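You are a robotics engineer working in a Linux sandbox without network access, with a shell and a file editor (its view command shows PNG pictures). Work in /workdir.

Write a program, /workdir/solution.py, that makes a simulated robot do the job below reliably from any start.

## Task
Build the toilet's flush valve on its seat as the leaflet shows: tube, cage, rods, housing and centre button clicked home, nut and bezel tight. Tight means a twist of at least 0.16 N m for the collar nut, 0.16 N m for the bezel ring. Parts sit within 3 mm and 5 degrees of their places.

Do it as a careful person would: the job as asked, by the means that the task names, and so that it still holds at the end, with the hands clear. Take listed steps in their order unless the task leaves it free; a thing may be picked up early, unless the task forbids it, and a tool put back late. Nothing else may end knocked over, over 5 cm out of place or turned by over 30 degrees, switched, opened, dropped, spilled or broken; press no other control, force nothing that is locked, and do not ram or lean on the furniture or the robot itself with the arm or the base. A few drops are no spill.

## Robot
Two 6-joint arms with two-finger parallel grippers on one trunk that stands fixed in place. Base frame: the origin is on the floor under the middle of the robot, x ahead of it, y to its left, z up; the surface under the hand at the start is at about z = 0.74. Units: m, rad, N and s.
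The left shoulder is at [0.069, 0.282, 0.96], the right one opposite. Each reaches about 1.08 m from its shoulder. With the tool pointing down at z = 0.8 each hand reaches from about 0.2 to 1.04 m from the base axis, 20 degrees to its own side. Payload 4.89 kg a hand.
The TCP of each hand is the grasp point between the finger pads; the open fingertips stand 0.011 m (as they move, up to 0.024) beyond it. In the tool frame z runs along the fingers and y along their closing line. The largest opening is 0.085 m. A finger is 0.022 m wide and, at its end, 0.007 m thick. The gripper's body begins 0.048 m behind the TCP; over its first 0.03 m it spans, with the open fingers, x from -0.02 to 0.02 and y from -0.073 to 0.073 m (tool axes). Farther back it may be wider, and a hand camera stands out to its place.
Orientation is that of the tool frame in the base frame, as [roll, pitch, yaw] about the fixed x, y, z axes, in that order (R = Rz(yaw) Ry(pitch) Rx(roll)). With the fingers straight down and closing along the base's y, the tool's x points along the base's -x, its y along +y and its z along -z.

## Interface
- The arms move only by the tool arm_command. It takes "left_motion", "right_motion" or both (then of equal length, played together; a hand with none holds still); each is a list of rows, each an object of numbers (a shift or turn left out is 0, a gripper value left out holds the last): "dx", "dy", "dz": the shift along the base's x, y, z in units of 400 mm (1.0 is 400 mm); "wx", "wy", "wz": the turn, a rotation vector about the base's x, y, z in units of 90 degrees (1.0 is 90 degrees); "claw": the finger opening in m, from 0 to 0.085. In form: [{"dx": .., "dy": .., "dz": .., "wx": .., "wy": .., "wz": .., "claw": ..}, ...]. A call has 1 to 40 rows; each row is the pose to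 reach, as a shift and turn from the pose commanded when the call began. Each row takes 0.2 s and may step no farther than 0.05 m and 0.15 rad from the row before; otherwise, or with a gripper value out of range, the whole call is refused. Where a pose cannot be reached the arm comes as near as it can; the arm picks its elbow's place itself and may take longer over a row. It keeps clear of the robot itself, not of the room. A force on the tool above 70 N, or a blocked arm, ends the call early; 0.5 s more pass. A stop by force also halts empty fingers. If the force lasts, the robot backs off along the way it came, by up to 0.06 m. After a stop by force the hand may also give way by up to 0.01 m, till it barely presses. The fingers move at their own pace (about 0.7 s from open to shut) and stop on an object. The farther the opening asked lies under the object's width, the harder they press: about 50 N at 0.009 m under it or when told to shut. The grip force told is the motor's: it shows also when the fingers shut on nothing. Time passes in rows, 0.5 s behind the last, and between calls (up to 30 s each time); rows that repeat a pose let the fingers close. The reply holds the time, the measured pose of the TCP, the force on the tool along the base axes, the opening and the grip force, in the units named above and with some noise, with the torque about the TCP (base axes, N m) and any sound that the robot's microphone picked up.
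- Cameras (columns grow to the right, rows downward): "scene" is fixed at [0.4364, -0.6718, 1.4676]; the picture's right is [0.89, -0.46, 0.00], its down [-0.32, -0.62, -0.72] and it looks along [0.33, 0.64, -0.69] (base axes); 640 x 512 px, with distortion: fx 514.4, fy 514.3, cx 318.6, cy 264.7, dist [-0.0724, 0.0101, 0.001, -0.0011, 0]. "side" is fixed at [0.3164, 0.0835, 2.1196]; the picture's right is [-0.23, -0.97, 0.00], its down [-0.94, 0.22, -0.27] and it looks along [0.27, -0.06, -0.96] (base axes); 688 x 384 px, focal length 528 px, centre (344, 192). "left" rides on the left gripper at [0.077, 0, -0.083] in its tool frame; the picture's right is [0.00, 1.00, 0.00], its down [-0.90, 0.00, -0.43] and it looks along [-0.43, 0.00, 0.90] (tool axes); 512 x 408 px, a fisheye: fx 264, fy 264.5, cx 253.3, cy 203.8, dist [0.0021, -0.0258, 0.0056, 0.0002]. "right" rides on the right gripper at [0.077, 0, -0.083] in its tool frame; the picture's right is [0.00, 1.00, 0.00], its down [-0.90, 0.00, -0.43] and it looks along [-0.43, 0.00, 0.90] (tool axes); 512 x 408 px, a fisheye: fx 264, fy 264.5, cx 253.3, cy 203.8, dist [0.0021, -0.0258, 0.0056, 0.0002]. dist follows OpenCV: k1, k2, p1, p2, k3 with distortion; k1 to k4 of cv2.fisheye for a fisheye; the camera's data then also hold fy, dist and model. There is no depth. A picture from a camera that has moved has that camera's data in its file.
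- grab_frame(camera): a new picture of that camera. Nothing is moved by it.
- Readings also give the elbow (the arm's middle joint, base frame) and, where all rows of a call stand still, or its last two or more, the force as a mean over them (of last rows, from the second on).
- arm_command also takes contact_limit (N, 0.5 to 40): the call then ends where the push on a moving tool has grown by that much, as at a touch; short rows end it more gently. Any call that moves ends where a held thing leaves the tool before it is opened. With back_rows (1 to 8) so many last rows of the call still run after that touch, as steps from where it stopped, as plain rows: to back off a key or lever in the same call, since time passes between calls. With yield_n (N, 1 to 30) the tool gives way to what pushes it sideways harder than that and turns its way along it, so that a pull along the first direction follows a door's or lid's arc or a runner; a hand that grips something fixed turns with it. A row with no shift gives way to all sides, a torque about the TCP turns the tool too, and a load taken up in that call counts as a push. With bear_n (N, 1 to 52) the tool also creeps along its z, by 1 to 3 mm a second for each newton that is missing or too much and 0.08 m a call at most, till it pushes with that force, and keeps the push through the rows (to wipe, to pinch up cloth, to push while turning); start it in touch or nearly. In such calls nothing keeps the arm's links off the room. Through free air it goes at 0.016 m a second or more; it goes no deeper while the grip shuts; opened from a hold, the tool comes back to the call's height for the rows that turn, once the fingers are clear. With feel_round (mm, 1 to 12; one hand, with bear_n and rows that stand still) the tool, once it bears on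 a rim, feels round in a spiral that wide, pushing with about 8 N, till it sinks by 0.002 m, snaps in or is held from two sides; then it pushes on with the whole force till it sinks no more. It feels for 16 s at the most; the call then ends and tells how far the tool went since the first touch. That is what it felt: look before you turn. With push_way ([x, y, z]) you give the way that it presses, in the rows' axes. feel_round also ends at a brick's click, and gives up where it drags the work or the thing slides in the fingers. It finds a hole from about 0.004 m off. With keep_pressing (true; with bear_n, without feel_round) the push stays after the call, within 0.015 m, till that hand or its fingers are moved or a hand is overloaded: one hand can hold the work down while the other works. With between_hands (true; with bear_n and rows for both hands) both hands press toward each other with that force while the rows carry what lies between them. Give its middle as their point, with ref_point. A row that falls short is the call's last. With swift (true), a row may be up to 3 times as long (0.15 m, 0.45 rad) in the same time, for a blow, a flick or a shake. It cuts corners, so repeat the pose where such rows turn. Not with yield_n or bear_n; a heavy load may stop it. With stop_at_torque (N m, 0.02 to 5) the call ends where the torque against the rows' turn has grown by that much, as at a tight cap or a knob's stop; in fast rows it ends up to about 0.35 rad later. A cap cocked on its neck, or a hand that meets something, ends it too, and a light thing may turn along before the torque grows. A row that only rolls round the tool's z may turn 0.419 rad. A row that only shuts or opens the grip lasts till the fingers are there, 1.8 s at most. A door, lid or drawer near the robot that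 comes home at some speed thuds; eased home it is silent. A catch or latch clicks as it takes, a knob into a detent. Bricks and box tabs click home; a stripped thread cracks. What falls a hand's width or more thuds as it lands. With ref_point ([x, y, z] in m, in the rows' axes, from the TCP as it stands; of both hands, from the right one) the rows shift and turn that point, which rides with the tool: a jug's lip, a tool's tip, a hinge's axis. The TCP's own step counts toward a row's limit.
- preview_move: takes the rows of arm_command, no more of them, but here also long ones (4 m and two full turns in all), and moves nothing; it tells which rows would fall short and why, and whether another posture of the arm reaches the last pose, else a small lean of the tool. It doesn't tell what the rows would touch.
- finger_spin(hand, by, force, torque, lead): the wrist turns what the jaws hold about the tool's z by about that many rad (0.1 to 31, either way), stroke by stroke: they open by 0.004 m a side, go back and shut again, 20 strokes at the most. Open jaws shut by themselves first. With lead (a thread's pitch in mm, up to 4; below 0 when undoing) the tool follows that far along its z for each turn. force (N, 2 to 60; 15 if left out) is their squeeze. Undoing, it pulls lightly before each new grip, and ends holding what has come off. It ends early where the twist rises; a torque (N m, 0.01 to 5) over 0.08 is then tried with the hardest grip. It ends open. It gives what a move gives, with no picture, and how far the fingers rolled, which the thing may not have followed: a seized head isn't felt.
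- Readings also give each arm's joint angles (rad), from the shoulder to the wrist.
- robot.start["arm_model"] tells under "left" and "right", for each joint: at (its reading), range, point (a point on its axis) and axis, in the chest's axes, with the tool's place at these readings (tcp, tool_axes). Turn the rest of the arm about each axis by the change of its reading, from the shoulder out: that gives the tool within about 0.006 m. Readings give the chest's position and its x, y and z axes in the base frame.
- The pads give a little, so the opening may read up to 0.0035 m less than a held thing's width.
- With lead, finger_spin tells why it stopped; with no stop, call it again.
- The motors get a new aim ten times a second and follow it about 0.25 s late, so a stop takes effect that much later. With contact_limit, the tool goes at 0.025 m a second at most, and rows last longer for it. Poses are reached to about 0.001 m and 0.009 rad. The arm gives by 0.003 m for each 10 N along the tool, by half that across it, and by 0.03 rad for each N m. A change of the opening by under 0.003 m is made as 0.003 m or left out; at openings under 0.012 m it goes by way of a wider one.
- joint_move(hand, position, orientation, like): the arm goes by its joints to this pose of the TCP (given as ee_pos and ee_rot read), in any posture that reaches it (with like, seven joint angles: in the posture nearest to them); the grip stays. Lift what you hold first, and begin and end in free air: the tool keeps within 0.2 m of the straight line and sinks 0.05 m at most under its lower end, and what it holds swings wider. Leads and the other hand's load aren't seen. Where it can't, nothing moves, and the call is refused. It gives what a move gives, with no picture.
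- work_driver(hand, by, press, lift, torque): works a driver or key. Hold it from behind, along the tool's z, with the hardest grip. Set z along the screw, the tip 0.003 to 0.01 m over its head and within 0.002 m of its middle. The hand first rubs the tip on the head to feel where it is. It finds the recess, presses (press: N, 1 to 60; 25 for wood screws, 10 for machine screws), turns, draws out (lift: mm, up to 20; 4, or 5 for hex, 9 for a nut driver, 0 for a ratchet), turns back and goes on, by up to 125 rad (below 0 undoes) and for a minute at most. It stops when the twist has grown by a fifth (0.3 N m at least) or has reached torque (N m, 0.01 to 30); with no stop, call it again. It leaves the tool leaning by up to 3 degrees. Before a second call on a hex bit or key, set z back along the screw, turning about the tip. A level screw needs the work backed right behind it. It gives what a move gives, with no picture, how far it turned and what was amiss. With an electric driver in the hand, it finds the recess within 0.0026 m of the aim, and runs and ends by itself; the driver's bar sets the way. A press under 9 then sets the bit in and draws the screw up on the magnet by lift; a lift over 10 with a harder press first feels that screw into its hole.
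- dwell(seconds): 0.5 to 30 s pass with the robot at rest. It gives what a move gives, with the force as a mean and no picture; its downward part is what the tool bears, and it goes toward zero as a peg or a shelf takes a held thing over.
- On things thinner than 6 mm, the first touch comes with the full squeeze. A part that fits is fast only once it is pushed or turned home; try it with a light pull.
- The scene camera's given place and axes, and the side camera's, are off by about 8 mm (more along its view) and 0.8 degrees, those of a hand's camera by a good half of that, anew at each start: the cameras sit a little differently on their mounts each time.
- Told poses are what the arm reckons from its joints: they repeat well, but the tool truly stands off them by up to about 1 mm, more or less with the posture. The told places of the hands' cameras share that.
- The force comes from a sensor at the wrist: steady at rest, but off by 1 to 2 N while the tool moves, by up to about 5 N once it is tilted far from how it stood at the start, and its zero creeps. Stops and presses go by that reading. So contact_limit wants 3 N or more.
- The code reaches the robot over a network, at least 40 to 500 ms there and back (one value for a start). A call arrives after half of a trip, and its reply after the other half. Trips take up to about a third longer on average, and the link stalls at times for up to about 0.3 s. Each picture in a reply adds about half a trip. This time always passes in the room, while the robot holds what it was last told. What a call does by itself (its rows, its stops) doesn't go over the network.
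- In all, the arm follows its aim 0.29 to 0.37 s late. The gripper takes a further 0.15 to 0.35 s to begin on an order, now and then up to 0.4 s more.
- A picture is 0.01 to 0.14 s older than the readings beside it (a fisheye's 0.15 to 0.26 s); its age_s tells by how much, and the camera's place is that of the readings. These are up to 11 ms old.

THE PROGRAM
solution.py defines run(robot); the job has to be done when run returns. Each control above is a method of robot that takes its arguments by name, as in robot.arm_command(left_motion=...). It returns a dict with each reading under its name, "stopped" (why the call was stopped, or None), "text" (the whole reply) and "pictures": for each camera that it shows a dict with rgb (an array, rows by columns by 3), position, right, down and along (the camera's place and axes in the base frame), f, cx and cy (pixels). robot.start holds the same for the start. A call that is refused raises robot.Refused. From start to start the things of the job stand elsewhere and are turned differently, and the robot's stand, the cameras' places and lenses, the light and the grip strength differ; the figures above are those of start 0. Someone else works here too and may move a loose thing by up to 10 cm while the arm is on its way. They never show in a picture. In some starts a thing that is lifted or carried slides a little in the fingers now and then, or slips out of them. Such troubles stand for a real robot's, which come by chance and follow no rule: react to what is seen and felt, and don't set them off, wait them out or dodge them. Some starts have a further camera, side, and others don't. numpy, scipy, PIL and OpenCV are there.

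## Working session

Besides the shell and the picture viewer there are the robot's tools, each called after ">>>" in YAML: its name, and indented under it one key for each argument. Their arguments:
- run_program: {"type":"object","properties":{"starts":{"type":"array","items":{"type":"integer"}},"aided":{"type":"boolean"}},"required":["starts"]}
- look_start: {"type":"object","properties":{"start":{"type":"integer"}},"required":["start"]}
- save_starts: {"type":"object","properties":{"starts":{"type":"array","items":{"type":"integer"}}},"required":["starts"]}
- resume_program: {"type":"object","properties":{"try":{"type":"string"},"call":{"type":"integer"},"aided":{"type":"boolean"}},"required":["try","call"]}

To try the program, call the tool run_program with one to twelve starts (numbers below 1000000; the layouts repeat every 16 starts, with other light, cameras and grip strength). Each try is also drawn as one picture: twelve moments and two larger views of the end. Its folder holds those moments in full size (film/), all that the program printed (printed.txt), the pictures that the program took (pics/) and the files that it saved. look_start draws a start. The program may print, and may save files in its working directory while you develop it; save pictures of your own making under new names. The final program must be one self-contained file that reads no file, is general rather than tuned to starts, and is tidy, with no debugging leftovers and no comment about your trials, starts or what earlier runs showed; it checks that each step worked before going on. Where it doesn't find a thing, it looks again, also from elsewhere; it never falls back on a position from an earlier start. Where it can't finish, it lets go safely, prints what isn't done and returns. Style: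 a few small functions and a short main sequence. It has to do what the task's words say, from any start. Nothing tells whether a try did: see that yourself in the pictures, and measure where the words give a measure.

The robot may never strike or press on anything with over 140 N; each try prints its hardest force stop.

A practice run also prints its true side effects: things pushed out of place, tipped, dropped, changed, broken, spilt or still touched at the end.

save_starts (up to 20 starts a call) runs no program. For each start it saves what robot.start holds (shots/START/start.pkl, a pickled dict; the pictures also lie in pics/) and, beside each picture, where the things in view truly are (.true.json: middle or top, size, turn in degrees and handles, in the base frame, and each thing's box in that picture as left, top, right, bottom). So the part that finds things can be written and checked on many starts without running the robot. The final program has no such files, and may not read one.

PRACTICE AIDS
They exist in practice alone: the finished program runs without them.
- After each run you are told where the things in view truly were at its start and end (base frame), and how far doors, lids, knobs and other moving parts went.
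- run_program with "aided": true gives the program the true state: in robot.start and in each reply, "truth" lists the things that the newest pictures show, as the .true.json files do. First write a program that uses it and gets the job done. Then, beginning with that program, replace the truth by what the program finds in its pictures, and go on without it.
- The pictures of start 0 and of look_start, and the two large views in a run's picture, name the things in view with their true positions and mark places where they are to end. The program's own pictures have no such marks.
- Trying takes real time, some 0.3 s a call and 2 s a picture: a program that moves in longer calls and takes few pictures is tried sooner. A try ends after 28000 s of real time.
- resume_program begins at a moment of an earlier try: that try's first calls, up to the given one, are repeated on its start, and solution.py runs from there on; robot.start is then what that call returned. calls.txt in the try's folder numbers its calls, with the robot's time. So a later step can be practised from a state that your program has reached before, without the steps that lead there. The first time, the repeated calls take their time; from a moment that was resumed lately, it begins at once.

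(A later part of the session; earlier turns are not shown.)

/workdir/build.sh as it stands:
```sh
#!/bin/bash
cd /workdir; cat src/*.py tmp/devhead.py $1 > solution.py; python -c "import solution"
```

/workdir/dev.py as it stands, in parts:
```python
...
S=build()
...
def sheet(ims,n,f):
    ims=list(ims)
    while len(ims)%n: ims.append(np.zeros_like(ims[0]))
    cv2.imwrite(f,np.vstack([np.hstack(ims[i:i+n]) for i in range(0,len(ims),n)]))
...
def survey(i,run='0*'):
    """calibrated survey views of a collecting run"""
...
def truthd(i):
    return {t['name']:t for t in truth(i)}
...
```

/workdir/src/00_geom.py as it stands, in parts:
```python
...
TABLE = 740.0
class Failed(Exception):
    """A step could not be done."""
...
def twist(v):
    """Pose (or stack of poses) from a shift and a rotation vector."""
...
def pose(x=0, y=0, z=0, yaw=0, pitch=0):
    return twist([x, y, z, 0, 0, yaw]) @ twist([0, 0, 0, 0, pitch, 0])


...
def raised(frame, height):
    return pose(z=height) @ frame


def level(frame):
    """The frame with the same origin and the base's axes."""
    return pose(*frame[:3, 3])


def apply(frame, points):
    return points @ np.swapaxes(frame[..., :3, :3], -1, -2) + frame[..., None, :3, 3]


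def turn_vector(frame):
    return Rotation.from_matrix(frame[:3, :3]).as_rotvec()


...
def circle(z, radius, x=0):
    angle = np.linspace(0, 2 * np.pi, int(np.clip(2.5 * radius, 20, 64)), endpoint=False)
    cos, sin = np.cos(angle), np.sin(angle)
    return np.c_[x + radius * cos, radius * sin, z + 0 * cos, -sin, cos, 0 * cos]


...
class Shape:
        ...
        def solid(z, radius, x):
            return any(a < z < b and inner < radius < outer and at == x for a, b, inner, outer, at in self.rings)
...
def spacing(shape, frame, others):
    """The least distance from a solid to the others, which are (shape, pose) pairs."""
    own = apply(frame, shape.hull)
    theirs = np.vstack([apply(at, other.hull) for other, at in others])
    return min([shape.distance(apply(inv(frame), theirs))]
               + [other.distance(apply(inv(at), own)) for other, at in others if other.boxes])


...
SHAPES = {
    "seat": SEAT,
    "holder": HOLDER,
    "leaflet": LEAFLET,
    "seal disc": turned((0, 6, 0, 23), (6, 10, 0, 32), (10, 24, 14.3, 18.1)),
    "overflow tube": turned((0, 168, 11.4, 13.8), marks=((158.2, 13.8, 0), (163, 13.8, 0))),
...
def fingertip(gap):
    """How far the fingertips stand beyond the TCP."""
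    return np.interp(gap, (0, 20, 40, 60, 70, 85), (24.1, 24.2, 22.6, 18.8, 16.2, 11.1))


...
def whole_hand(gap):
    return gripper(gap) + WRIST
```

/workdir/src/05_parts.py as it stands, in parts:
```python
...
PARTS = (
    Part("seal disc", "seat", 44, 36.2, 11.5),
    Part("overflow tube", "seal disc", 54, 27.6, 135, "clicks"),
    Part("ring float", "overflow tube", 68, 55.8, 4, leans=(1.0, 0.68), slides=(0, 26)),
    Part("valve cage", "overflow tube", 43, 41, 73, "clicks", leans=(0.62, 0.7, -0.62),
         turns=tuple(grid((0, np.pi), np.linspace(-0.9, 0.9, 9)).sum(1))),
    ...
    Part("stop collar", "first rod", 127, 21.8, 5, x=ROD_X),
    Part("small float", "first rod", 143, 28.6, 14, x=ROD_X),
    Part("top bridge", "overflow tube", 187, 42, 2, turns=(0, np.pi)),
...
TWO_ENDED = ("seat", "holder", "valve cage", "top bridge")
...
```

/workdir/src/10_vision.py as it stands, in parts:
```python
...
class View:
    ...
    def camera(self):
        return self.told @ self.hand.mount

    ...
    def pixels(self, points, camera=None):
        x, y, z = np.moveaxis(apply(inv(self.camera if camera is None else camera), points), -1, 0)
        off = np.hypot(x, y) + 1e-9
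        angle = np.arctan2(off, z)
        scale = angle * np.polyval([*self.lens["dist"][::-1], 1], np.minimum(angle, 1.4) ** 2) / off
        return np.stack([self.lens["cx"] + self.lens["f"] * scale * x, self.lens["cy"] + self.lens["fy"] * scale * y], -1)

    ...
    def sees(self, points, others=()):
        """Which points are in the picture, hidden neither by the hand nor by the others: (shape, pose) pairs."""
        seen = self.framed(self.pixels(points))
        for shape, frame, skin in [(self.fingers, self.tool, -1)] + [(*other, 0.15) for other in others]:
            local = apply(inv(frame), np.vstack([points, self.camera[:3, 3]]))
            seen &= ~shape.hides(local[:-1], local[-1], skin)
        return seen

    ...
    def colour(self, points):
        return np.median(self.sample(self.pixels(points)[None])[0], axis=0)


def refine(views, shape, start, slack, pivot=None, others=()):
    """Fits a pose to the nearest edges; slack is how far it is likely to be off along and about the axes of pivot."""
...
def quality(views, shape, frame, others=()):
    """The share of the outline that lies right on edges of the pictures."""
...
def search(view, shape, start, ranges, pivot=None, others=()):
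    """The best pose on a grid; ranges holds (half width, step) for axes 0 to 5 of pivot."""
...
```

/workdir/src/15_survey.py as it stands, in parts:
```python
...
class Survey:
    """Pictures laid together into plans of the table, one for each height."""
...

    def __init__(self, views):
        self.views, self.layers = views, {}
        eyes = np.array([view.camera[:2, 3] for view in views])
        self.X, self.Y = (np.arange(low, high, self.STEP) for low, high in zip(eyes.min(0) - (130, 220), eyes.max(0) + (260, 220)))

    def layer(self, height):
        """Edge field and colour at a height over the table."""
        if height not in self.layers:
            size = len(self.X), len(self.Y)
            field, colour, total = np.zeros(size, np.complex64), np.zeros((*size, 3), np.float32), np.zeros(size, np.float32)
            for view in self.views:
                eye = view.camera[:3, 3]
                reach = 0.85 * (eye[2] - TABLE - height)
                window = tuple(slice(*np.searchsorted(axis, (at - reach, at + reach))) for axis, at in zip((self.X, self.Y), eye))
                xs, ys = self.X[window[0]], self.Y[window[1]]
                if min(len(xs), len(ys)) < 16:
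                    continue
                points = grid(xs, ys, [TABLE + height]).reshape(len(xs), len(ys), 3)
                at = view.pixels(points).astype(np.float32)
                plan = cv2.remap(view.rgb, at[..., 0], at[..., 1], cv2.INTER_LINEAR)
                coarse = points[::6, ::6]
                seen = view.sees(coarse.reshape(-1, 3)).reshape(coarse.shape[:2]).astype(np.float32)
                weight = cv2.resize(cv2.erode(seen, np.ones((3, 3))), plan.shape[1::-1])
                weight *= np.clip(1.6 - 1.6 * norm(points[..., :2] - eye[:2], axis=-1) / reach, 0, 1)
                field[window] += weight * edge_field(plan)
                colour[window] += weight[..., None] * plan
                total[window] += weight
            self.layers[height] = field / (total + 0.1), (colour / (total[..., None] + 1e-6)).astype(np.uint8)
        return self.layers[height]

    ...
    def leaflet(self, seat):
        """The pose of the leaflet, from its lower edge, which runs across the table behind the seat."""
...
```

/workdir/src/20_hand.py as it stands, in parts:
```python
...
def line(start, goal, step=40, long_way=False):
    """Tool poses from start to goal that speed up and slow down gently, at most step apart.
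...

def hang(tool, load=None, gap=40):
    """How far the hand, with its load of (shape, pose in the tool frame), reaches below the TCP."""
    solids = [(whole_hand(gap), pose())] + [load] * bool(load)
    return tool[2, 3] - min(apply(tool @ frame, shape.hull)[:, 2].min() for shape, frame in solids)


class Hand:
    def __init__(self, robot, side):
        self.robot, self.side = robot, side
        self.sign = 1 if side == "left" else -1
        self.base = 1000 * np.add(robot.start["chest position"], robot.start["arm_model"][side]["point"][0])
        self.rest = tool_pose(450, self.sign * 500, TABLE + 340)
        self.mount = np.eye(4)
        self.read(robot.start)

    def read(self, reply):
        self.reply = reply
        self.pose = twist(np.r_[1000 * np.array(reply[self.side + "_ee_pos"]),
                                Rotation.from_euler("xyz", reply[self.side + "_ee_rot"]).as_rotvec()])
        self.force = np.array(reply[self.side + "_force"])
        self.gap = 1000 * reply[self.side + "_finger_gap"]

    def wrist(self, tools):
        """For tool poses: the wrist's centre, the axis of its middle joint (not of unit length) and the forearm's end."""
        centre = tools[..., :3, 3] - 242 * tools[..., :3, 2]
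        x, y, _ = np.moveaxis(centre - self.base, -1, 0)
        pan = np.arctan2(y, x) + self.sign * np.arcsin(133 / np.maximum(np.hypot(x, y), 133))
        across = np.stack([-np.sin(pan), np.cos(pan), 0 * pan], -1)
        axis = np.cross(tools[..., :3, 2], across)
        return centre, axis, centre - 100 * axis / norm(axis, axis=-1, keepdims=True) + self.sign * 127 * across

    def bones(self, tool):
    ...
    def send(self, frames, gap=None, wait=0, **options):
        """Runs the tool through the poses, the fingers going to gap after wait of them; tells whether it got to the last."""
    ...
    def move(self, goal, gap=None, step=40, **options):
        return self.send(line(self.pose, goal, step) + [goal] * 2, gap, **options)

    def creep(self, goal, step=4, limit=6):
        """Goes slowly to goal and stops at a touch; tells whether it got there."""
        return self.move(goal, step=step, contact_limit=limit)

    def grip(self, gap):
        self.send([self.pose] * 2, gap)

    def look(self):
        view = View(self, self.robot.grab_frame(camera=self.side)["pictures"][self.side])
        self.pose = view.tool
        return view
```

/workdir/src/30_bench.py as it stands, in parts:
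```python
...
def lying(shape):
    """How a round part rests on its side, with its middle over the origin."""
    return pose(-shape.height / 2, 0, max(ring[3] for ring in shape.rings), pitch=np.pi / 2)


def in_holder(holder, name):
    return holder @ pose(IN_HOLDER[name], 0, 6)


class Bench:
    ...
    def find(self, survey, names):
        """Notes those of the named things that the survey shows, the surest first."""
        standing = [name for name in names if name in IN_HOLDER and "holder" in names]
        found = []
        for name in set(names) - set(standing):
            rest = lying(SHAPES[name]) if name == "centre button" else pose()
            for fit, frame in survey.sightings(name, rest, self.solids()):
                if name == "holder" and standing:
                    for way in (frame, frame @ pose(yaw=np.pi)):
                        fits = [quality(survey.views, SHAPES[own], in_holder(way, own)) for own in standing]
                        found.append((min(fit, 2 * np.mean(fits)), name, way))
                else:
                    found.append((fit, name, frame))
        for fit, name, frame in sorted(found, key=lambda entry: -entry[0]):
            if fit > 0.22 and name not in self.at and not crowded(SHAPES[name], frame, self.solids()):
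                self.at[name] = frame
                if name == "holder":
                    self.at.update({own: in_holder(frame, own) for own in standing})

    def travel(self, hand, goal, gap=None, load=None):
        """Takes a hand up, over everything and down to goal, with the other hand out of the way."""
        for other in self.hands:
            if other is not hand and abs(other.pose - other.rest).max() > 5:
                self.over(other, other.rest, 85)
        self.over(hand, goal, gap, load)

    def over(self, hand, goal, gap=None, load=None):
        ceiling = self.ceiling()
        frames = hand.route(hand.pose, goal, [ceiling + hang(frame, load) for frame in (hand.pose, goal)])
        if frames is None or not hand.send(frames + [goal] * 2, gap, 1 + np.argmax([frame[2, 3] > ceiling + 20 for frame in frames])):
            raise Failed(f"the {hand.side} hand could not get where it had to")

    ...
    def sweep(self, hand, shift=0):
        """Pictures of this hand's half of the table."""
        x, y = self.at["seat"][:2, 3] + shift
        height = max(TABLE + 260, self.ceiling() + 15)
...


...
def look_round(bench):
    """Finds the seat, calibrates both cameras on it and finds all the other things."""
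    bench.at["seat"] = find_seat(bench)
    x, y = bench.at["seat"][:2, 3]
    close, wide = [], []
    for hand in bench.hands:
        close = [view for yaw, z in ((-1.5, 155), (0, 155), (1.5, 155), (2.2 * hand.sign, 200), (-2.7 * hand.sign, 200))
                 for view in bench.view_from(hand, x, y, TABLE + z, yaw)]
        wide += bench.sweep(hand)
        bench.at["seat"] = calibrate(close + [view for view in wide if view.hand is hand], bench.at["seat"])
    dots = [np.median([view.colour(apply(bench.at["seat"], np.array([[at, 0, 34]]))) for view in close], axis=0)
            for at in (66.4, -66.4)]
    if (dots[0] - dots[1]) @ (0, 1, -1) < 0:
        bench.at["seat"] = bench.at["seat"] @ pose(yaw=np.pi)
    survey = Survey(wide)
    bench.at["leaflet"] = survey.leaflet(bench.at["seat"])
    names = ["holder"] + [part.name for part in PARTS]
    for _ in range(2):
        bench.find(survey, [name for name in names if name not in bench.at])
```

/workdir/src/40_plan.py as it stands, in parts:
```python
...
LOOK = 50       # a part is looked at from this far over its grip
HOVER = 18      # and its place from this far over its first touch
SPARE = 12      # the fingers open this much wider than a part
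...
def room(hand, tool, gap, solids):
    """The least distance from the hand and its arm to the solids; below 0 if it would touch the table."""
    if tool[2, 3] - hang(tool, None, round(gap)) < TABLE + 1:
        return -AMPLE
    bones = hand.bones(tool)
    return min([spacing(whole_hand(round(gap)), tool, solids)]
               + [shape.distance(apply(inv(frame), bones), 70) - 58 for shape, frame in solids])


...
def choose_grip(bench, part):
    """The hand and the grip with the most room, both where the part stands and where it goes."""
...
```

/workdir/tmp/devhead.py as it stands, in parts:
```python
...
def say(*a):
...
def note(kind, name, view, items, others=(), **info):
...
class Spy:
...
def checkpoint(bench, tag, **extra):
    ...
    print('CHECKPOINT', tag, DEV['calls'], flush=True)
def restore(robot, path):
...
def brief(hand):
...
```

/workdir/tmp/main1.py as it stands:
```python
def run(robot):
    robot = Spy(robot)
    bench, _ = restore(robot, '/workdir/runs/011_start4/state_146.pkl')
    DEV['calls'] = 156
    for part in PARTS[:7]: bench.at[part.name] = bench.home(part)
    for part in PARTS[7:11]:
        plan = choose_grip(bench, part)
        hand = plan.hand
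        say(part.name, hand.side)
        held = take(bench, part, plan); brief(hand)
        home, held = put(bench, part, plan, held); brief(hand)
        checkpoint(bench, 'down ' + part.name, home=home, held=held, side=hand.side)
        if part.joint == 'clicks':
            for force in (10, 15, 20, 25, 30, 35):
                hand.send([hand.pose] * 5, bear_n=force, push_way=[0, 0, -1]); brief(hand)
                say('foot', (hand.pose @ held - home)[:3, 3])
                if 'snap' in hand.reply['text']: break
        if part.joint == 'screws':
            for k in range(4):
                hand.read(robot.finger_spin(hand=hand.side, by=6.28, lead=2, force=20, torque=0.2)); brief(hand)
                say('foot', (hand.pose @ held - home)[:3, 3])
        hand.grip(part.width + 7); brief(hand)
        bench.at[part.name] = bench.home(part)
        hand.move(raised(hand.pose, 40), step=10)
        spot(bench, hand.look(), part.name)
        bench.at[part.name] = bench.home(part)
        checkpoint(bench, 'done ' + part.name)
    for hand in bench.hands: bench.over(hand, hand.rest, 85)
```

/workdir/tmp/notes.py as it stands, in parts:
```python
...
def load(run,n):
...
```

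```bash
cd /workdir; tail -24 runs/013_start4/replies.txt | cut -c1-300; grep -n "heard" runs/013_start4/replies.txt; ls runs/013_start4/film
```

```text
chest axes: [[1.0, 0.0, 0.0], [0.0, 1.0, 0.0], [0.0, 0.0, 1.0]]
=== 177 arm_command {}
clock: 533.9
left_ee_pos: [0.8007, 0.271, 1.0184]
left_ee_rot: [-3.136, 0.003, 3.138]
left_force: [0.1, 0.3, -0.1]
left_wrist_torque: [-0.03, -0.01, -0.01]
left_finger_gap: 0.0242
left_grip_force: 0.1
left_joint angles: [0.019, 0.637, 0.0, 1.04, 1.681, 1.566, 0.016]
left_elbow: [0.3122, 0.4081, 1.3017]
right_ee_pos: [0.4504, -0.5, 1.0798]
right_ee_rot: [-3.136, -0.003, 3.141]
right_force: [-1.2, 0.1, 0.3]
right_wrist_torque: [-0.01, -0.16, -0.02]
right_finger_gap: 0.085
right_grip_force: 0.1
right_joint angles: [-0.541, -0.271, 0.0, 1.963, 1.693, 1.578, -0.541]
right_elbow: [-0.0341, -0.3561, 1.3699]
left joints allow a turn about the tool's z of: [2.967, -2.967]
chest position: [0.0001, 0.0002, 0.9599]
chest axes: [[1.0, 0.0, 0.0], [0.0, 1.0, 0.0], [0.0, 0.0, 1.0]]
heard: thud
stopped in row 11 (left hand): the held thing left the tool; the commanded pose is now the measured one
208:heard: pop
371:heard: thud
00_441s.png
01_441s.png
02_465s.png
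03_465s.png
04_465s.png
05_492s.png
06_492s.png
07_522s.png
08_522s.png
09_522s.png
10_534s.png
11_534s.png
```

View /workdir/runs/013_start4/film.png

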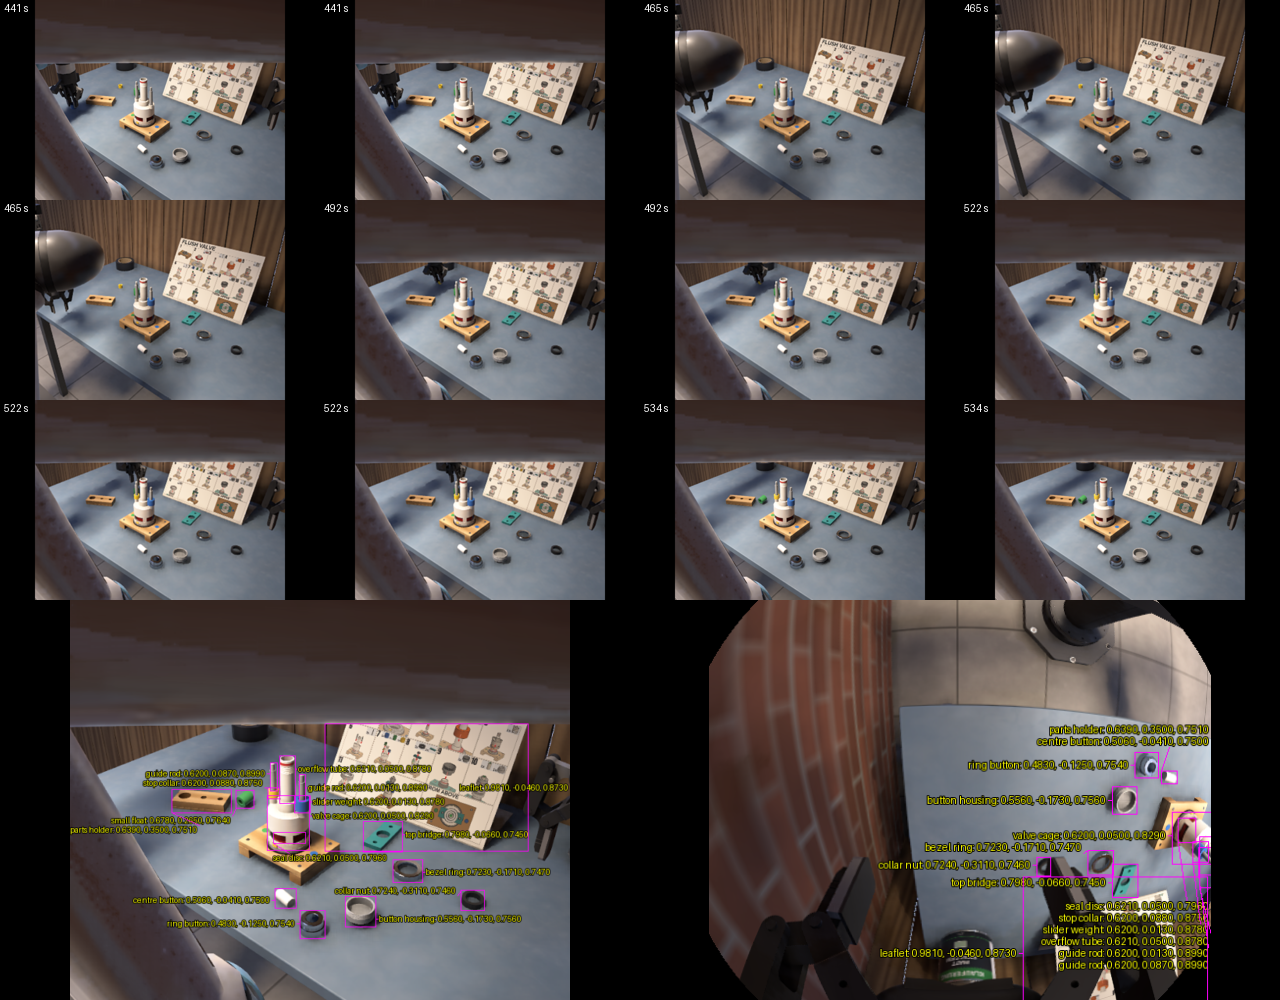

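```bash
cd /workdir
sed -i "s#011_start4/state_146#013_start4/state_171#; /DEV\['calls'\] = 156/d; s/PARTS\[:7\]/PARTS[:8]/; s/PARTS\[7:11\]/PARTS[8:11]/" tmp/main1.py && ./build.sh tmp/main1.py
```

```text
(no output)
```

>>> resume_program:
  try: "013_start4"
  call: 171

```text
start 4: the program crashed; ended at 578 s after 20 calls; force stops 0; side effects: none; picture: runs/014_start4/film.png
truly, at the start (base frame, m): seal disc middle [0.787, 0.125, 0.752], turned 27.0 degrees; ring float middle [0.475, 0.111, 0.755], turned 146.0 degrees; stop collar middle [0.808, 0.391, 0.748], turned 38.0 degrees; small float middle [0.807, 0.271, 0.756], turned 175.0 degrees; slider weight middle [0.505, 0.372, 0.751], turned -139.0 degrees; top bridge middle [0.798, -0.066, 0.745], turned -175.0 degrees; ring button middle [0.483, -0.125, 0.754], turned -109.0 degrees; overflow tube middle [0.618, 0.386, 0.83], turned -61.0 degrees; valve cage middle [0.492, 0.238, 0.786], turned -2.0 degrees; guide rod middle [0.642, 0.344, 0.787], turned -61.0 degrees; guide rod middle [0.662, 0.308, 0.787], turned -61.0 degrees; collar nut middle [0.724, -0.311, 0.746], turned -117.0 degrees; button housing middle [0.556, -0.173, 0.756], turned 96.0 degrees; centre button middle [0.506, -0.041, 0.75], turned 79.0 degrees; bezel ring middle [0.723, -0.171, 0.747], turned 113.0 degrees; parts holder middle [0.639, 0.35, 0.751], turned -61.0 degrees
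truly, at the end (base frame, m): seal disc middle [0.621, 0.05, 0.796], turned 28.0 degrees; stop collar middle [0.62, 0.088, 0.875], turned -50.0 degrees; small float middle [0.62, 0.088, 0.899], turned 100.0 degrees; slider weight middle [0.62, 0.013, 0.878], turned -70.0 degrees; top bridge middle [0.799, -0.073, 0.747], turned -161.0 degrees; ring button middle [0.483, -0.125, 0.754], turned -109.0 degrees; overflow tube middle [0.621, 0.05, 0.878], turned -90.0 degrees; valve cage middle [0.62, 0.05, 0.829], turned -90.0 degrees; guide rod middle [0.62, 0.013, 0.899], turned 15.0 degrees; guide rod middle [0.62, 0.087, 0.899], turned -106.0 degrees; collar nut middle [0.724, -0.311, 0.746], turned -117.0 degrees; button housing middle [0.556, -0.173, 0.756], turned 96.0 degrees; centre button middle [0.506, -0.041, 0.75], turned 79.0 degrees; bezel ring middle [0.723, -0.171, 0.747], turned 113.0 degrees; leaflet middle [0.981, -0.046, 0.873], turned -89.0 degrees; parts holder middle [0.639, 0.35, 0.751], turned -61.0 degrees
[171] small float left
[173] #1 spot small float fit=0.48 moved=[-0.51  0.49  0.  ]
[176] [801.1 271.3 802.3] F [ 0.   0.1 -0.1] gap 28.5 27.5 
[178] #2 held small float fit=0.4 moved=[-0.22  0.66  0.11] tilt=[-1. -6.  0.]
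[178] #3 mate first rod fit=0.37 moved=[-0.36  0.34 -0.  ] tilt=[-0.  1. -0.] seat=[-1.08 -0.39 -0.01]
[180] #4 held small float fit=0.43 moved=[ 0.14  0.13 -0.22] tilt=[-0. -0.  0.]
[180] #5 mate first rod fit=0.32 moved=[-0.55  0.75 -0.  ] tilt=[ 0.  0. -0.] seat=[-1.06 -0.46 -0.01]
[181] down [0.53 0.24 0.63] [0.3 0.1 0.8]
[181] [618.3  91.9 921.1] F [0.3 0.1 0.8] gap 28.5 28.4 stopped in row 32 (left hand): the force on the tool changed by as much as was asked; the commanded pose now lies on the row's line, as far along as the tool got
CHECKPOINT down small float 181
[182] [618.3  91.9 921.1] F [0.3 0.4 0.2] gap 35.5 0.1 
[184] #6 spot small float fit=0.54 moved=[-0.23  0.61  0.  ]
CHECKPOINT done small float 184
[184] top bridge right
[187] #7 spot top bridge fit=0.8 moved=[-0.02  0.51  0.03]
[190] [797.7 -65.  788.5] F [-1.7  0.1 -0.4] gap 42.1 27.6 
Traceback (most recent call last):
  File "solution.py", line 1005, in run
    home, held = put(bench, part, plan, held); brief(hand)
                 ~~~^^^^^^^^^^^^^^^^^^^^^^^^^
  File "solution.py", line 938, in put
    bench.travel(hand, raised(home, part.way + HOVER) @ inv(held), load=(part.shape, held))
    ~~~~~~~~~~~~^^^^^^^^^^^^^^^^^^^^^^^^^^^^^^^^^^^^^^^^^^^^^^^^^^^^^^^^^^^^^^^^^^^^^^^^^^^
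  File "solution.py", line 736, in travel
    self.over(hand, goal, gap, load)
    ~~~~~~~~~^^^^^^^^^^^^^^^^^^^^^^^
  File "solution.py", line 742, in over
    raise Failed(f"the {hand.side} hand could not get where it had to")
<run_path>.Failed: the right hand could not get where it had to
```

```bash
cd /workdir && tail -22 runs/014_start4/replies.txt | grep -v "joint\|elbow\|chest" | cut -c1-300; tail -4 runs/014_start4/calls.txt
```

```text
clock: 578.4
left_ee_pos: [0.4504, 0.4993, 1.0803]
left_ee_rot: [-3.142, 0.0, 3.14]
left_force: [0.5, 0.2, -0.5]
left_wrist_torque: [-0.04, 0.06, 0.0]
left_finger_gap: 0.0846
left_grip_force: 0.1
right_ee_pos: [0.7907, -0.061, 1.0052]
right_ee_rot: [-3.14, 0.002, -3.004]
right_force: [-1.3, -0.1, 0.3]
right_wrist_torque: [0.02, -0.18, -0.01]
right_finger_gap: 0.0351
right_grip_force: 0.1
heard: thud
stopped in row 13 (right hand): the held thing left the tool; the commanded pose is now the measured one
188 571.4 s arm_command
189 573.0 s arm_command
190 575.5 s arm_command
191 578.4 s arm_command
```

```bash
cd /workdir && sed -i 's/Part("small float", "first rod", 143/Part("small float", "first rod", 143/' src/05_parts.py && cat > tmp/btn.py <<'E'
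import sys; sys.path.insert(0,'/workdir')
from dev import *
ims=[]
for i in (0,2,5,7):
    hands,seat,V=survey(i); t=truthd(i)['centre button']
    c=np.array(t['centre'])*1000; key=[k for k in t if 'turn' in k or 'yaw' in k][0]
    fr=S.pose(c[0],c[1],740,np.radians(t[key]-90))@S.lying(S.SHAPES['centre button'])
    vs=sorted([v for tg,v in V if tg=='survey' and v.sees(c[None])[0]],key=lambda v:np.linalg.norm(v.camera[:2,3]-c[:2]))[:6]
    for k in range(6):
        if k<len(vs):
            v=vs[k]; im=cv2.getRectSubPix(v.rgb.astype(np.uint8)[...,::-1].copy(),(50,50),tuple(map(float,v.pixels(c[None])[0])))
            im=cv2.resize(im,(200,200),interpolation=cv2.INTER_CUBIC)
            p=(v.pixels(S.apply(fr,np.array([[0,0,50.]])))[0]-v.pixels(c[None])[0])*4+100
            cv2.circle(im,tuple(int(x) for x in np.clip(p,3,197)),3,(0,0,255),-1)
        else: im=np.zeros((200,200,3),np.uint8)
        ims.append(im)
sheet(ims,6,'tmp/a.png')
E
python tmp/btn.py
```

```text
(no output)
```

View /workdir/tmp/a.png

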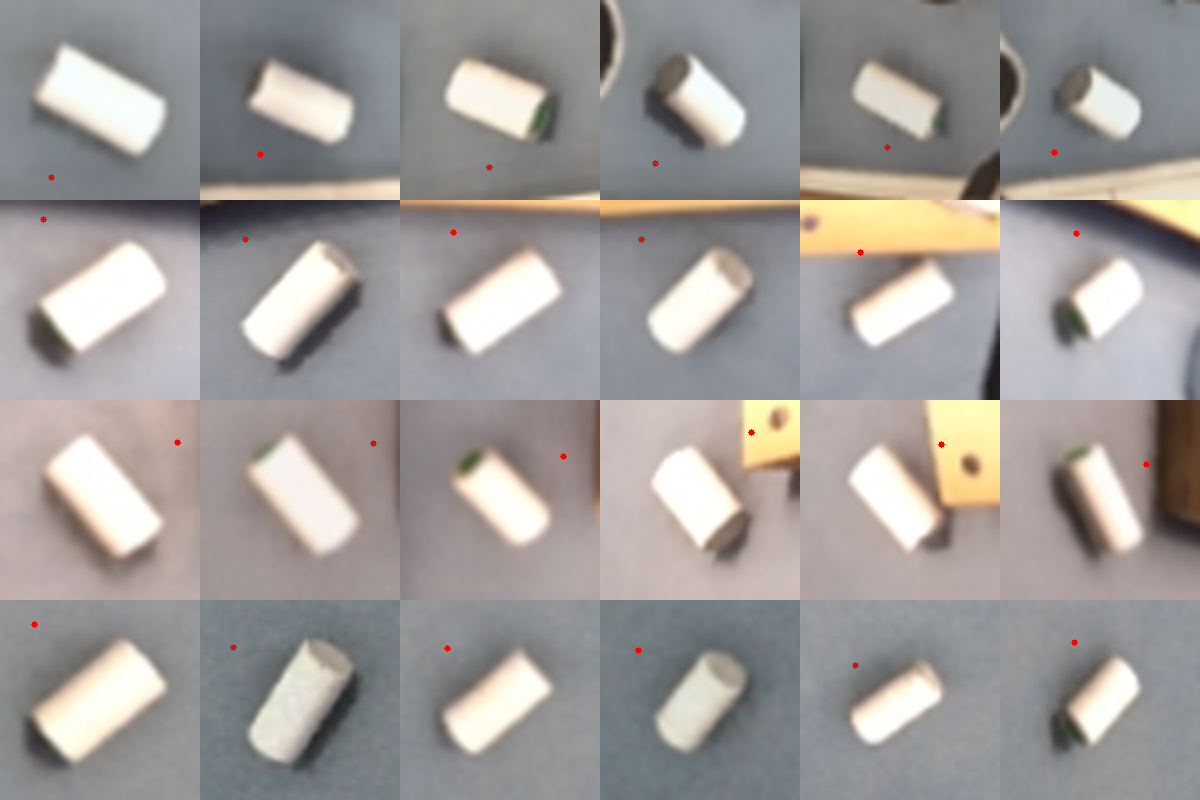

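```bash
cd /workdir && cat > tmp/btn.py <<'E'
import sys; sys.path.insert(0,'/workdir')
from dev import *
np.set_printoptions(suppress=True,precision=2,linewidth=200)
sh=S.SHAPES['centre button']
for i in range(8):
    hands,seat,V=survey(i); t=truthd(i)['centre button']
    if i==0: print(t)
    c=np.array(t['centre'])*1000; key=[k for k in t if 'turn' in k or 'yaw' in k][0]
    fr=S.pose(c[0],c[1],740,np.radians(t[key]))@S.lying(sh)
    vs=[v for tg,v in V if tg=='survey' and v.sees(c[None])[0]]
    fr=S.refine(vs,sh,fr,(2,2,0,0,0,.05),S.level(fr))
    for z,sg in ((38,1),(0,-1)):
        out=[]
        for v in vs:
            eye=(S.inv(fr)@v.camera)[:3,3]-(0,0,z); face=sg*eye[2]/np.linalg.norm(eye)
            if face>0.15:
                col=v.colour(S.apply(fr,S.circle(z,2.5)[:,:3])); out.append((round(face,2),round(float((col[1]-(col[0]+col[2])/2)/(col.mean()+10)),2)))
        print(i,z,sorted(out)[::-1])
E
python tmp/btn.py
```

```text
{'name': 'centre button', 'centre': [0.928, -0.168, 0.75], 'size': [0.02, 0.02, 0.038], 'yaw': 60.0, 'tilt': 90, 'foot_top_z': [0.74, 0.76], 'box': [66, 279, 81, 294]}
0 38 [(np.float64(0.46), 0.23), (np.float64(0.33), 0.25), (np.float64(0.33), 0.1), (np.float64(0.16), 0.1)]
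0 0 [(np.float64(0.69), -0.01), (np.float64(0.61), -0.0), (np.float64(0.35), 0.0), (np.float64(0.27), -0.0)]
1 38 [(np.float64(0.48), 0.25), (np.float64(0.21), 0.06)]
1 0 [(np.float64(0.19), -0.01)]
2 38 [(np.float64(0.56), 0.19), (np.float64(0.36), 0.08), (np.float64(0.21), 0.06), (np.float64(0.18), 0.01)]
2 0 [(np.float64(0.8), -0.03), (np.float64(0.71), -0.02), (np.float64(0.56), -0.02), (np.float64(0.47), -0.01), (np.float64(0.25), -0.01)]
3 38 [(np.float64(0.55), 0.36), (np.float64(0.46), 0.34), (np.float64(0.3), 0.24), (np.float64(0.29), 0.1)]
3 0 []
4 38 [(np.float64(0.76), 0.24), (np.float64(0.53), 0.27), (np.float64(0.47), 0.25)]
4 0 [(np.float64(0.63), -0.0), (np.float64(0.57), -0.0)]
5 38 [(np.float64(0.69), 0.29), (np.float64(0.53), 0.25), (np.float64(0.43), 0.14), (np.float64(0.28), 0.09), (np.float64(0.21), 0.07)]
5 0 [(np.float64(0.42), -0.04), (np.float64(0.18), 0.0)]
6 38 [(np.float64(0.66), 0.36), (np.float64(0.49), 0.4), (np.float64(0.34), 0.17), (np.float64(0.21), 0.13)]
6 0 [(np.float64(0.34), -0.01)]
7 38 [(np.float64(0.38), 0.15), (np.float64(0.16), 0.04)]
7 0 [(np.float64(0.82), 0.01), (np.float64(0.73), 0.02), (np.float64(0.58), 0.01), (np.float64(0.57), 0.01), (np.float64(0.39), -0.0), (np.float64(0.31), -0.01)]
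```

```bash
cd /workdir && python - <<'E'
p='src/20_hand.py'; s=open(p).read()
s=s.replace('''def hang(tool, load=None, gap=40):
    """How far the hand, with its load of (shape, pose in the tool frame), reaches below the TCP."""
    solids = [(whole_hand(gap), pose())] + [load] * bool(load)
    return tool[2, 3] - min(apply(tool @ frame, shape.hull)[:, 2].min() for shape, frame in solids)
''','''def lowest(shape, frame):
    return apply(frame, shape.hull)[:, 2].min()
''')
s=s.replace('''        self.mount = np.eye(4)
        self.read(robot.start)
''','''        self.mount = np.eye(4)
        self.load, self.held, self.snapped = None, None, False     # the part it holds, and its pose in the tool frame
        self.read(robot.start)
''')
s=s.replace('''        self.gap = 1000 * reply[self.side + "_finger_gap"]
''','''        self.gap = 1000 * reply[self.side + "_finger_gap"]
        self.snapped |= bool(re.search(r"heard:.*(snap|click)", reply.get("text", "")))
        if self.load and self.gap < self.load.width - 4:
            lost, self.load = self.load, None
            raise Failed(f"the {lost.name} slipped out of the fingers")

    def hang(self, tool):
        """How far the hand and its load reach below the TCP."""
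        solids = [(whole_hand(40), tool)] + ([(self.load.shape, tool @ self.held)] if self.load else [])
        return tool[2, 3] - min(lowest(*solid) for solid in solids)
''')
s=s.replace('''    def grip(self, gap):
        self.send([self.pose] * 2, gap)
''','''    def press(self, force, **options):
        self.send([self.pose] * 5, bear_n=force, push_way=[0, 0, -1], **options)

    def grip(self, gap):
        self.send([self.pose] * 2, gap)

    def let_go(self, spare=7):
        self.load = None
        self.grip(self.gap + spare)
''')
open(p,'w').write(s)

p='src/30_bench.py'; s=open(p).read()
s=s.replace("def travel(self, hand, goal, gap=None, load=None):","def travel(self, hand, goal, gap=None):")
s=s.replace("self.over(hand, goal, gap, load)","self.over(hand, goal, gap)")
s=s.replace("def over(self, hand, goal, gap=None, load=None):","def over(self, hand, goal, gap=None):")
s=s.replace("ceiling + hang(frame, load)","ceiling + hand.hang(frame)")
s=s.replace('''                self.at[name] = frame
                if name == "holder":''','''                self.at[name] = frame
                if name == "centre button" and greenness(survey.views, frame, self.solids(name)) < 0:
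                    self.at[name] = reversed_(SHAPES[name], frame)
                if name == "holder":''')
s=s.replace('''def in_holder(holder, name):''','''def reversed_(shape, frame):
    """The same place, with the ends changed over."""
    return frame @ twist([0, 0, shape.height, np.pi, 0, 0])


def in_holder(holder, name):''')
s=s.replace('''    survey = Survey(wide)
    bench.at["leaflet"] = survey.leaflet(bench.at["seat"])
    names = ["holder"] + [part.name for part in PARTS]
    for _ in range(2):
        bench.find(survey, [name for name in names if name not in bench.at])
''','''    survey = Survey(wide)
    bench.at["leaflet"] = survey.leaflet(bench.at["seat"])
    bench.find_all(survey)


def look_again(bench, shift):
    """Finds all the loose things anew."""
    views = [view for hand in bench.hands for view in bench.sweep(hand, shift)]
    bench.at = {name: frame for name, frame in bench.at.items() if name in ("seat", "leaflet", *bench.built)}
    bench.find_all(Survey(views, bench.solids("seat", "leaflet")))
''')
s=s.replace('''    def travel(self''','''    def find_all(self, survey):
        for _ in range(2):
            self.find(survey, [name for name in SHAPES if name not in self.at])

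    def travel(self''')
open(p,'w').write(s)

p='src/15_survey.py'; s=open(p).read()
s=s.replace('''    def __init__(self, views):
        self.views, self.layers = views, {}''','''    def __init__(self, views, screens=()):
        self.views, self.screens, self.layers = views, screens, {}''')
s=s.replace("view.sees(coarse.reshape(-1, 3)).reshape","view.sees(coarse.reshape(-1, 3), self.screens).reshape")
s+='''

def greenness(views, frame, others=()):
    """Above 0 where the pictures show the centre button's green end at the top of this pose, below 0 where at its foot."""
    vote = 0
    for view, (z, sign) in itertools.product(views, ((SHAPES["centre button"].height, 1), (0, -1))):
        eye, points = (inv(frame) @ view.camera)[:3, 3] - (0, 0, z), apply(frame, circle(z, 2.5)[:, :3])
        facing = sign * eye[2] / norm(eye)
        if facing > 0.25 and view.sees(points, others).all():
            colour = view.colour(points)
            vote += sign * facing * (colour @ (-0.5, 1, -0.5) / (colour.mean() + 10) - 0.2 * facing)
    return vote
'''
open(p,'w').write(s)

p='src/40_plan.py'; s=open(p).read()
s=s.replace("tool[2, 3] - hang(tool, None, round(gap)) < TABLE + 1","lowest(whole_hand(round(gap)), tool) < TABLE + 1")
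open(p,'w').write(s)
E
cat > src/50_job.py <<'E'


# ---------------------------------------------------------------- taking a part

def spot(bench, view, name):
    """Corrects where a loose thing stands from a picture."""
    shape, before, others = SHAPES[name], bench.at[name], bench.solids(name)
    turns = name in TWO_ENDED or abs(before[2, 2]) < 0.5
    pivot = level(before @ pose(z=shape.height / 2))
    frame = search(view, shape, before, {0: (10, 0.8), 1: (10, 0.8), 5: (0.09 * turns, 0.03)}, pivot, others)
    frame = refine([view], shape, frame, (1.5, 1.5, 0.1, 0, 0, 0.03 * turns), pivot, others)
    fit = quality([view], shape, frame, others)
    note("spot", name, view, [(shape, frame)], others, fit=fit, moved=(frame - before)[:3, 3])
    if fit < 0.24 or norm((frame - before)[:3, 3]) > 5:
        raise Failed(f"the {name} is not where it was")
    if name == "centre button" and greenness([view], frame, others) < 0:
        raise Failed("the centre button lies the other way round")
    bench.at[name] = frame


def take(bench, part, plan):
    """Grips the part and lifts it clear."""
    hand, grip = plan.hand, pose(yaw=plan.pick) @ plan.grip
    bench.travel(hand, raised(bench.at[part.name] @ grip, LOOK), part.width + SPARE)
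    spot(bench, hand.look(), part.name)
    if not hand.creep(bench.at[part.name] @ grip):
        raise Failed(f"something is in the way of the {part.name}")
    hand.grip(part.width - 9)
    if abs(hand.gap - part.width + 0.5) > 2.5:
        raise Failed(f"the {part.name} was not gripped")
    frame = bench.at.pop(part.name)
    hand.load, hand.held, hand.snapped = part, inv(grip), False
    ways = [pose()] + [pose(6 * np.cos(turn), 6 * np.sin(turn)) for turn in np.arange(8) * np.pi / 4]
    solids = [solid for solid in bench.solids("holder") if solid[0].boxes]
    aside = max(ways, key=lambda way: min([3] + [spacing(part.shape, way @ raised(frame, height), solids) for height in (8, 16, 24)]))
    hand.send(line(hand.pose, aside @ raised(hand.pose, 2), 3) + line(aside @ raised(hand.pose, 2), aside @ raised(hand.pose, 25), 8))


# ---------------------------------------------------------------- putting it in place

def see_held(bench, hand, view):
    """Corrects how the part sits in the fingers from a picture."""
    part, others = hand.load, bench.solids()
    start, pivot = view.tool @ hand.held, view.tool @ pose(z=fingertip(part.width) - 10)
    slid = search(view, part.shape, start, {0: (8, 0.8), 2: (10, 1), 4: (0.24, 0.03)}, pivot, others)
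    fits = [refine([view], part.shape, frame, (1, 0.7, 1, 0.004, 0.02, 0), pivot, others) for frame in (start, slid)]
    if part.name == "valve cage":
        fits = [refine([view], part.shape, frame, (0, 0, 0, 0, 0, 0.02), None, others) for frame in fits]
    stayed, moved = (quality([view], part.shape, frame, others) for frame in fits)
    new = inv(view.tool) @ fits[int(moved > 1.15 * stayed + 0.02)]
    note("held", part.name, view, [(part.shape, view.tool @ new)], others, fit=[stayed, moved], moved=(new - hand.held)[:3, 3], tilt=turn_vector(new @ inv(hand.held)))
    hand.held = new


def see_place(bench, hand, view):
    """How far the picture shows the way in to lie beside where it was thought."""
    part = hand.load
    shape, frame = SHAPES[part.mate], bench.at[part.mate]
    others = bench.solids(part.mate) + [(part.shape, view.tool @ hand.held)]
    entry = level(raised(bench.home(part), part.way))
    new = refine([view], shape, frame, (1, 1, 0.1, 0.005, 0.005, 0.005 * (part.mate in TWO_ENDED)), entry, others)
    note("mate", part.mate, view, [(shape, new)], others, fit=quality([view], shape, new, others), moved=(new @ inv(frame) @ entry - entry)[:3, 3], tilt=turn_vector(new @ inv(frame)))
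    return (new @ inv(frame) @ entry - entry)[:2, 3]


def align(bench, plan):
    """Brings the held part just over its mate; returns its home as the hand's camera sees it."""
    hand, part = plan.hand, plan.hand.load
    home = nominal = bench.home(part) @ pose(yaw=plan.place - plan.pick)
    bench.travel(hand, raised(home, part.way + HOVER) @ inv(hand.held))
    shifts = []
    for height in (5, 2):
        view = hand.look()
        see_held(bench, hand, view)
        shifts.append(see_place(bench, hand, view))
        home = pose(*np.mean(shifts, axis=0)) @ nominal
        hand.move(raised(home, part.way + height) @ inv(hand.held), step=6)
    return home


def lower(hand, home, depth):
    """Lowers the held part until it is within depth of home, feeling round where it catches."""
    for _ in range(4):
        hand.creep(raised(home, -6) @ inv(hand.held), step=3)
        say("down", (hand.pose @ hand.held - home)[:3, 3], hand.force)
        if (hand.pose @ hand.held - home)[2, 3] < depth:
            return
        hand.press(14, feel_round=3)
        brief(hand)
        home = pose(*(hand.pose @ hand.held - home)[:2, 3]) @ home
    raise Failed(f"the {hand.load.name} does not go down")
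E
cat > tmp/main1.py <<'E'

def run(robot):
    robot = Spy(robot)
    bench, _ = restore(robot, '/workdir/runs/014_start4/state_184.pkl')
    bench.built = [p.name for p in PARTS[:9]]
    for part in PARTS[:9]: bench.at[part.name] = bench.home(part)
    for part in PARTS[9:11]:
      for attempt in range(3):
        try:
            plan = choose_grip(bench, part)
            hand = plan.hand
            say(part.name, hand.side)
            take(bench, part, plan); brief(hand)
            home = align(bench, plan)
            checkpoint(bench, 'over ' + part.name, home=home, held=hand.held, side=hand.side)
            lower(hand, home, 2 if part.joint == 'rests' else 30)
            checkpoint(bench, 'down ' + part.name, home=home, held=hand.held, side=hand.side)
            hand.load = None
            if part.joint == 'screws':
                for k in range(4):
                    hand.read(robot.finger_spin(hand=hand.side, by=6.28, lead=2, force=20, torque=0.2)); brief(hand)
                    say('foot', (hand.pose @ hand.held - home)[:3, 3])
            else: hand.let_go()
            bench.at[part.name] = bench.home(part); bench.built.append(part.name)
            hand.move(raised(hand.pose, 40), step=10)
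            v = hand.look(); note('end', part.name, v, [(part.shape, bench.home(part))], bench.solids(part.name))
            checkpoint(bench, 'done ' + part.name)
            break
        except Failed as e:
            say('FAILED', str(e))
            look_again(bench, 0)
            say({k: np.round(v[:3, 3]).tolist() for k, v in bench.at.items() if k not in bench.built})
    for hand in bench.hands: bench.over(hand, hand.rest, 85)
E
./build.sh tmp/main1.py
```

```text
(no output)
```

>>> resume_program:
  try: "014_start4"
  call: 184

```text
start 4: the program ran to its end; ended at 746 s after 34 calls; force stops 0; side effects: none; picture: runs/015_start4/film.png
truly, at the start (base frame, m): seal disc middle [0.787, 0.125, 0.752], turned 27.0 degrees; ring float middle [0.475, 0.111, 0.755], turned 146.0 degrees; stop collar middle [0.808, 0.391, 0.748], turned 38.0 degrees; small float middle [0.807, 0.271, 0.756], turned 175.0 degrees; slider weight middle [0.505, 0.372, 0.751], turned -139.0 degrees; top bridge middle [0.798, -0.066, 0.745], turned -175.0 degrees; ring button middle [0.483, -0.125, 0.754], turned -109.0 degrees; overflow tube middle [0.618, 0.386, 0.83], turned -61.0 degrees; valve cage middle [0.492, 0.238, 0.786], turned -2.0 degrees; guide rod middle [0.642, 0.344, 0.787], turned -61.0 degrees; guide rod middle [0.662, 0.308, 0.787], turned -61.0 degrees; collar nut middle [0.724, -0.311, 0.746], turned -117.0 degrees; button housing middle [0.556, -0.173, 0.756], turned 96.0 degrees; centre button middle [0.506, -0.041, 0.75], turned 79.0 degrees; bezel ring middle [0.723, -0.171, 0.747], turned 113.0 degrees; parts holder middle [0.639, 0.35, 0.751], turned -61.0 degrees
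truly, at the end (base frame, m): seal disc middle [0.62, 0.05, 0.796], turned 62.0 degrees; stop collar middle [0.62, 0.088, 0.875], turned -50.0 degrees; small float middle [0.621, 0.087, 0.899], turned 100.0 degrees; slider weight middle [0.62, 0.013, 0.878], turned -70.0 degrees; top bridge middle [0.619, 0.05, 0.931], turned -91.0 degrees; ring button middle [0.483, -0.125, 0.754], turned -109.0 degrees; overflow tube middle [0.62, 0.05, 0.878], turned -56.0 degrees; valve cage middle [0.62, 0.05, 0.829], turned -90.0 degrees; guide rod middle [0.62, 0.013, 0.899], turned 15.0 degrees; guide rod middle [0.62, 0.087, 0.899], turned -106.0 degrees; collar nut middle [0.62, 0.05, 0.948], turned -30.0 degrees; button housing middle [0.556, -0.173, 0.756], turned 96.0 degrees; centre button middle [0.506, -0.041, 0.75], turned 79.0 degrees; bezel ring middle [0.723, -0.171, 0.747], turned 113.0 degrees; parts holder middle [0.639, 0.35, 0.751], turned -61.0 degrees
[184] top bridge right
[187] #1 spot top bridge fit=0.76 moved=[-0.07  0.82  0.03]
[190] [797.5 -65.3 789.8] F [-1.5  0.3  0.1] gap 42.1 47.1 
[192] #2 held top bridge fit=[0.75 0.76] moved=[-0.21  0.73 -0.3 ] tilt=[-0. -7. -0.]
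[192] #3 mate overflow tube fit=0.0 moved=[0. 0. 0.] tilt=[ 0.  0. -0.]
[194] #4 held top bridge fit=[0.71 0.71] moved=[ 0.01  0.01 -0.02] tilt=[-0.  0.  0.]
[194] #5 mate overflow tube fit=0.0 moved=[0. 0. 0.] tilt=[ 0.  0. -0.]
CHECKPOINT over top bridge 195
[196] down [-0.08 -0.15 -0.45] [-2.  -0.5  0.8]
CHECKPOINT down top bridge 196
[199] #6 end top bridge
CHECKPOINT done top bridge 199
[199] collar nut right
[201] #7 spot collar nut fit=0.57 moved=[0.15 0.78 0.02]
[204] [ 724.4 -310.   792.1] F [-1.4  0.2  0.1] gap 40.2 46.8 
[206] #8 held collar nut fit=[0.44 0.43] moved=[-0.04  0.64 -0.47] tilt=[ -0. -10.   0.]
[206] #9 mate overflow tube fit=0.38 moved=[-0.   -0.12  0.  ] tilt=[-0.  0. -0.]
[208] #10 held collar nut fit=[0.43 0.41] moved=[ 0.11 -0.08 -0.14] tilt=[ 0. -0.  0.]
[208] #11 mate overflow tube fit=0.44 moved=[0.19 0.15 0.  ] tilt=[ 0. -0. -0.]
CHECKPOINT over collar nut 209
[210] down [-0.24 -0.03  6.8 ] [-1.7 -0.3  0.4]
CHECKPOINT down collar nut 210
[211] [619.8  50.2 970.6] F [-1.3 -0.4  0.8] gap 59.7 0.1 fingers rolled: 6.283 | strokes: 3
[211] foot [ 0.14 -0.8   7.09]
[212] [619.9  50.5 971.1] F [-1.7 -0.7  0.3] gap 59.7 0.1 fingers rolled: 6.283 | strokes: 3
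[212] foot [-0.03 -0.52  7.59]
[213] [620.6  51.1 971.7] F [-1.5  0.   0.7] gap 58.9 0.2 fingers rolled: 6.283 | strokes: 3
[213] foot [0.86 0.24 8.19]
[214] [620.9  50.9 972.7] F [ 0.  -0.4  0.5] gap 39.8 47.3 heard: pop | fingers rolled: 6.283 | strokes: 3 | stopped: it has come off its thread and is still held
[214] foot [1.21 0.3  9.19]
[216] #12 end collar nut
CHECKPOINT done collar nut 216
```

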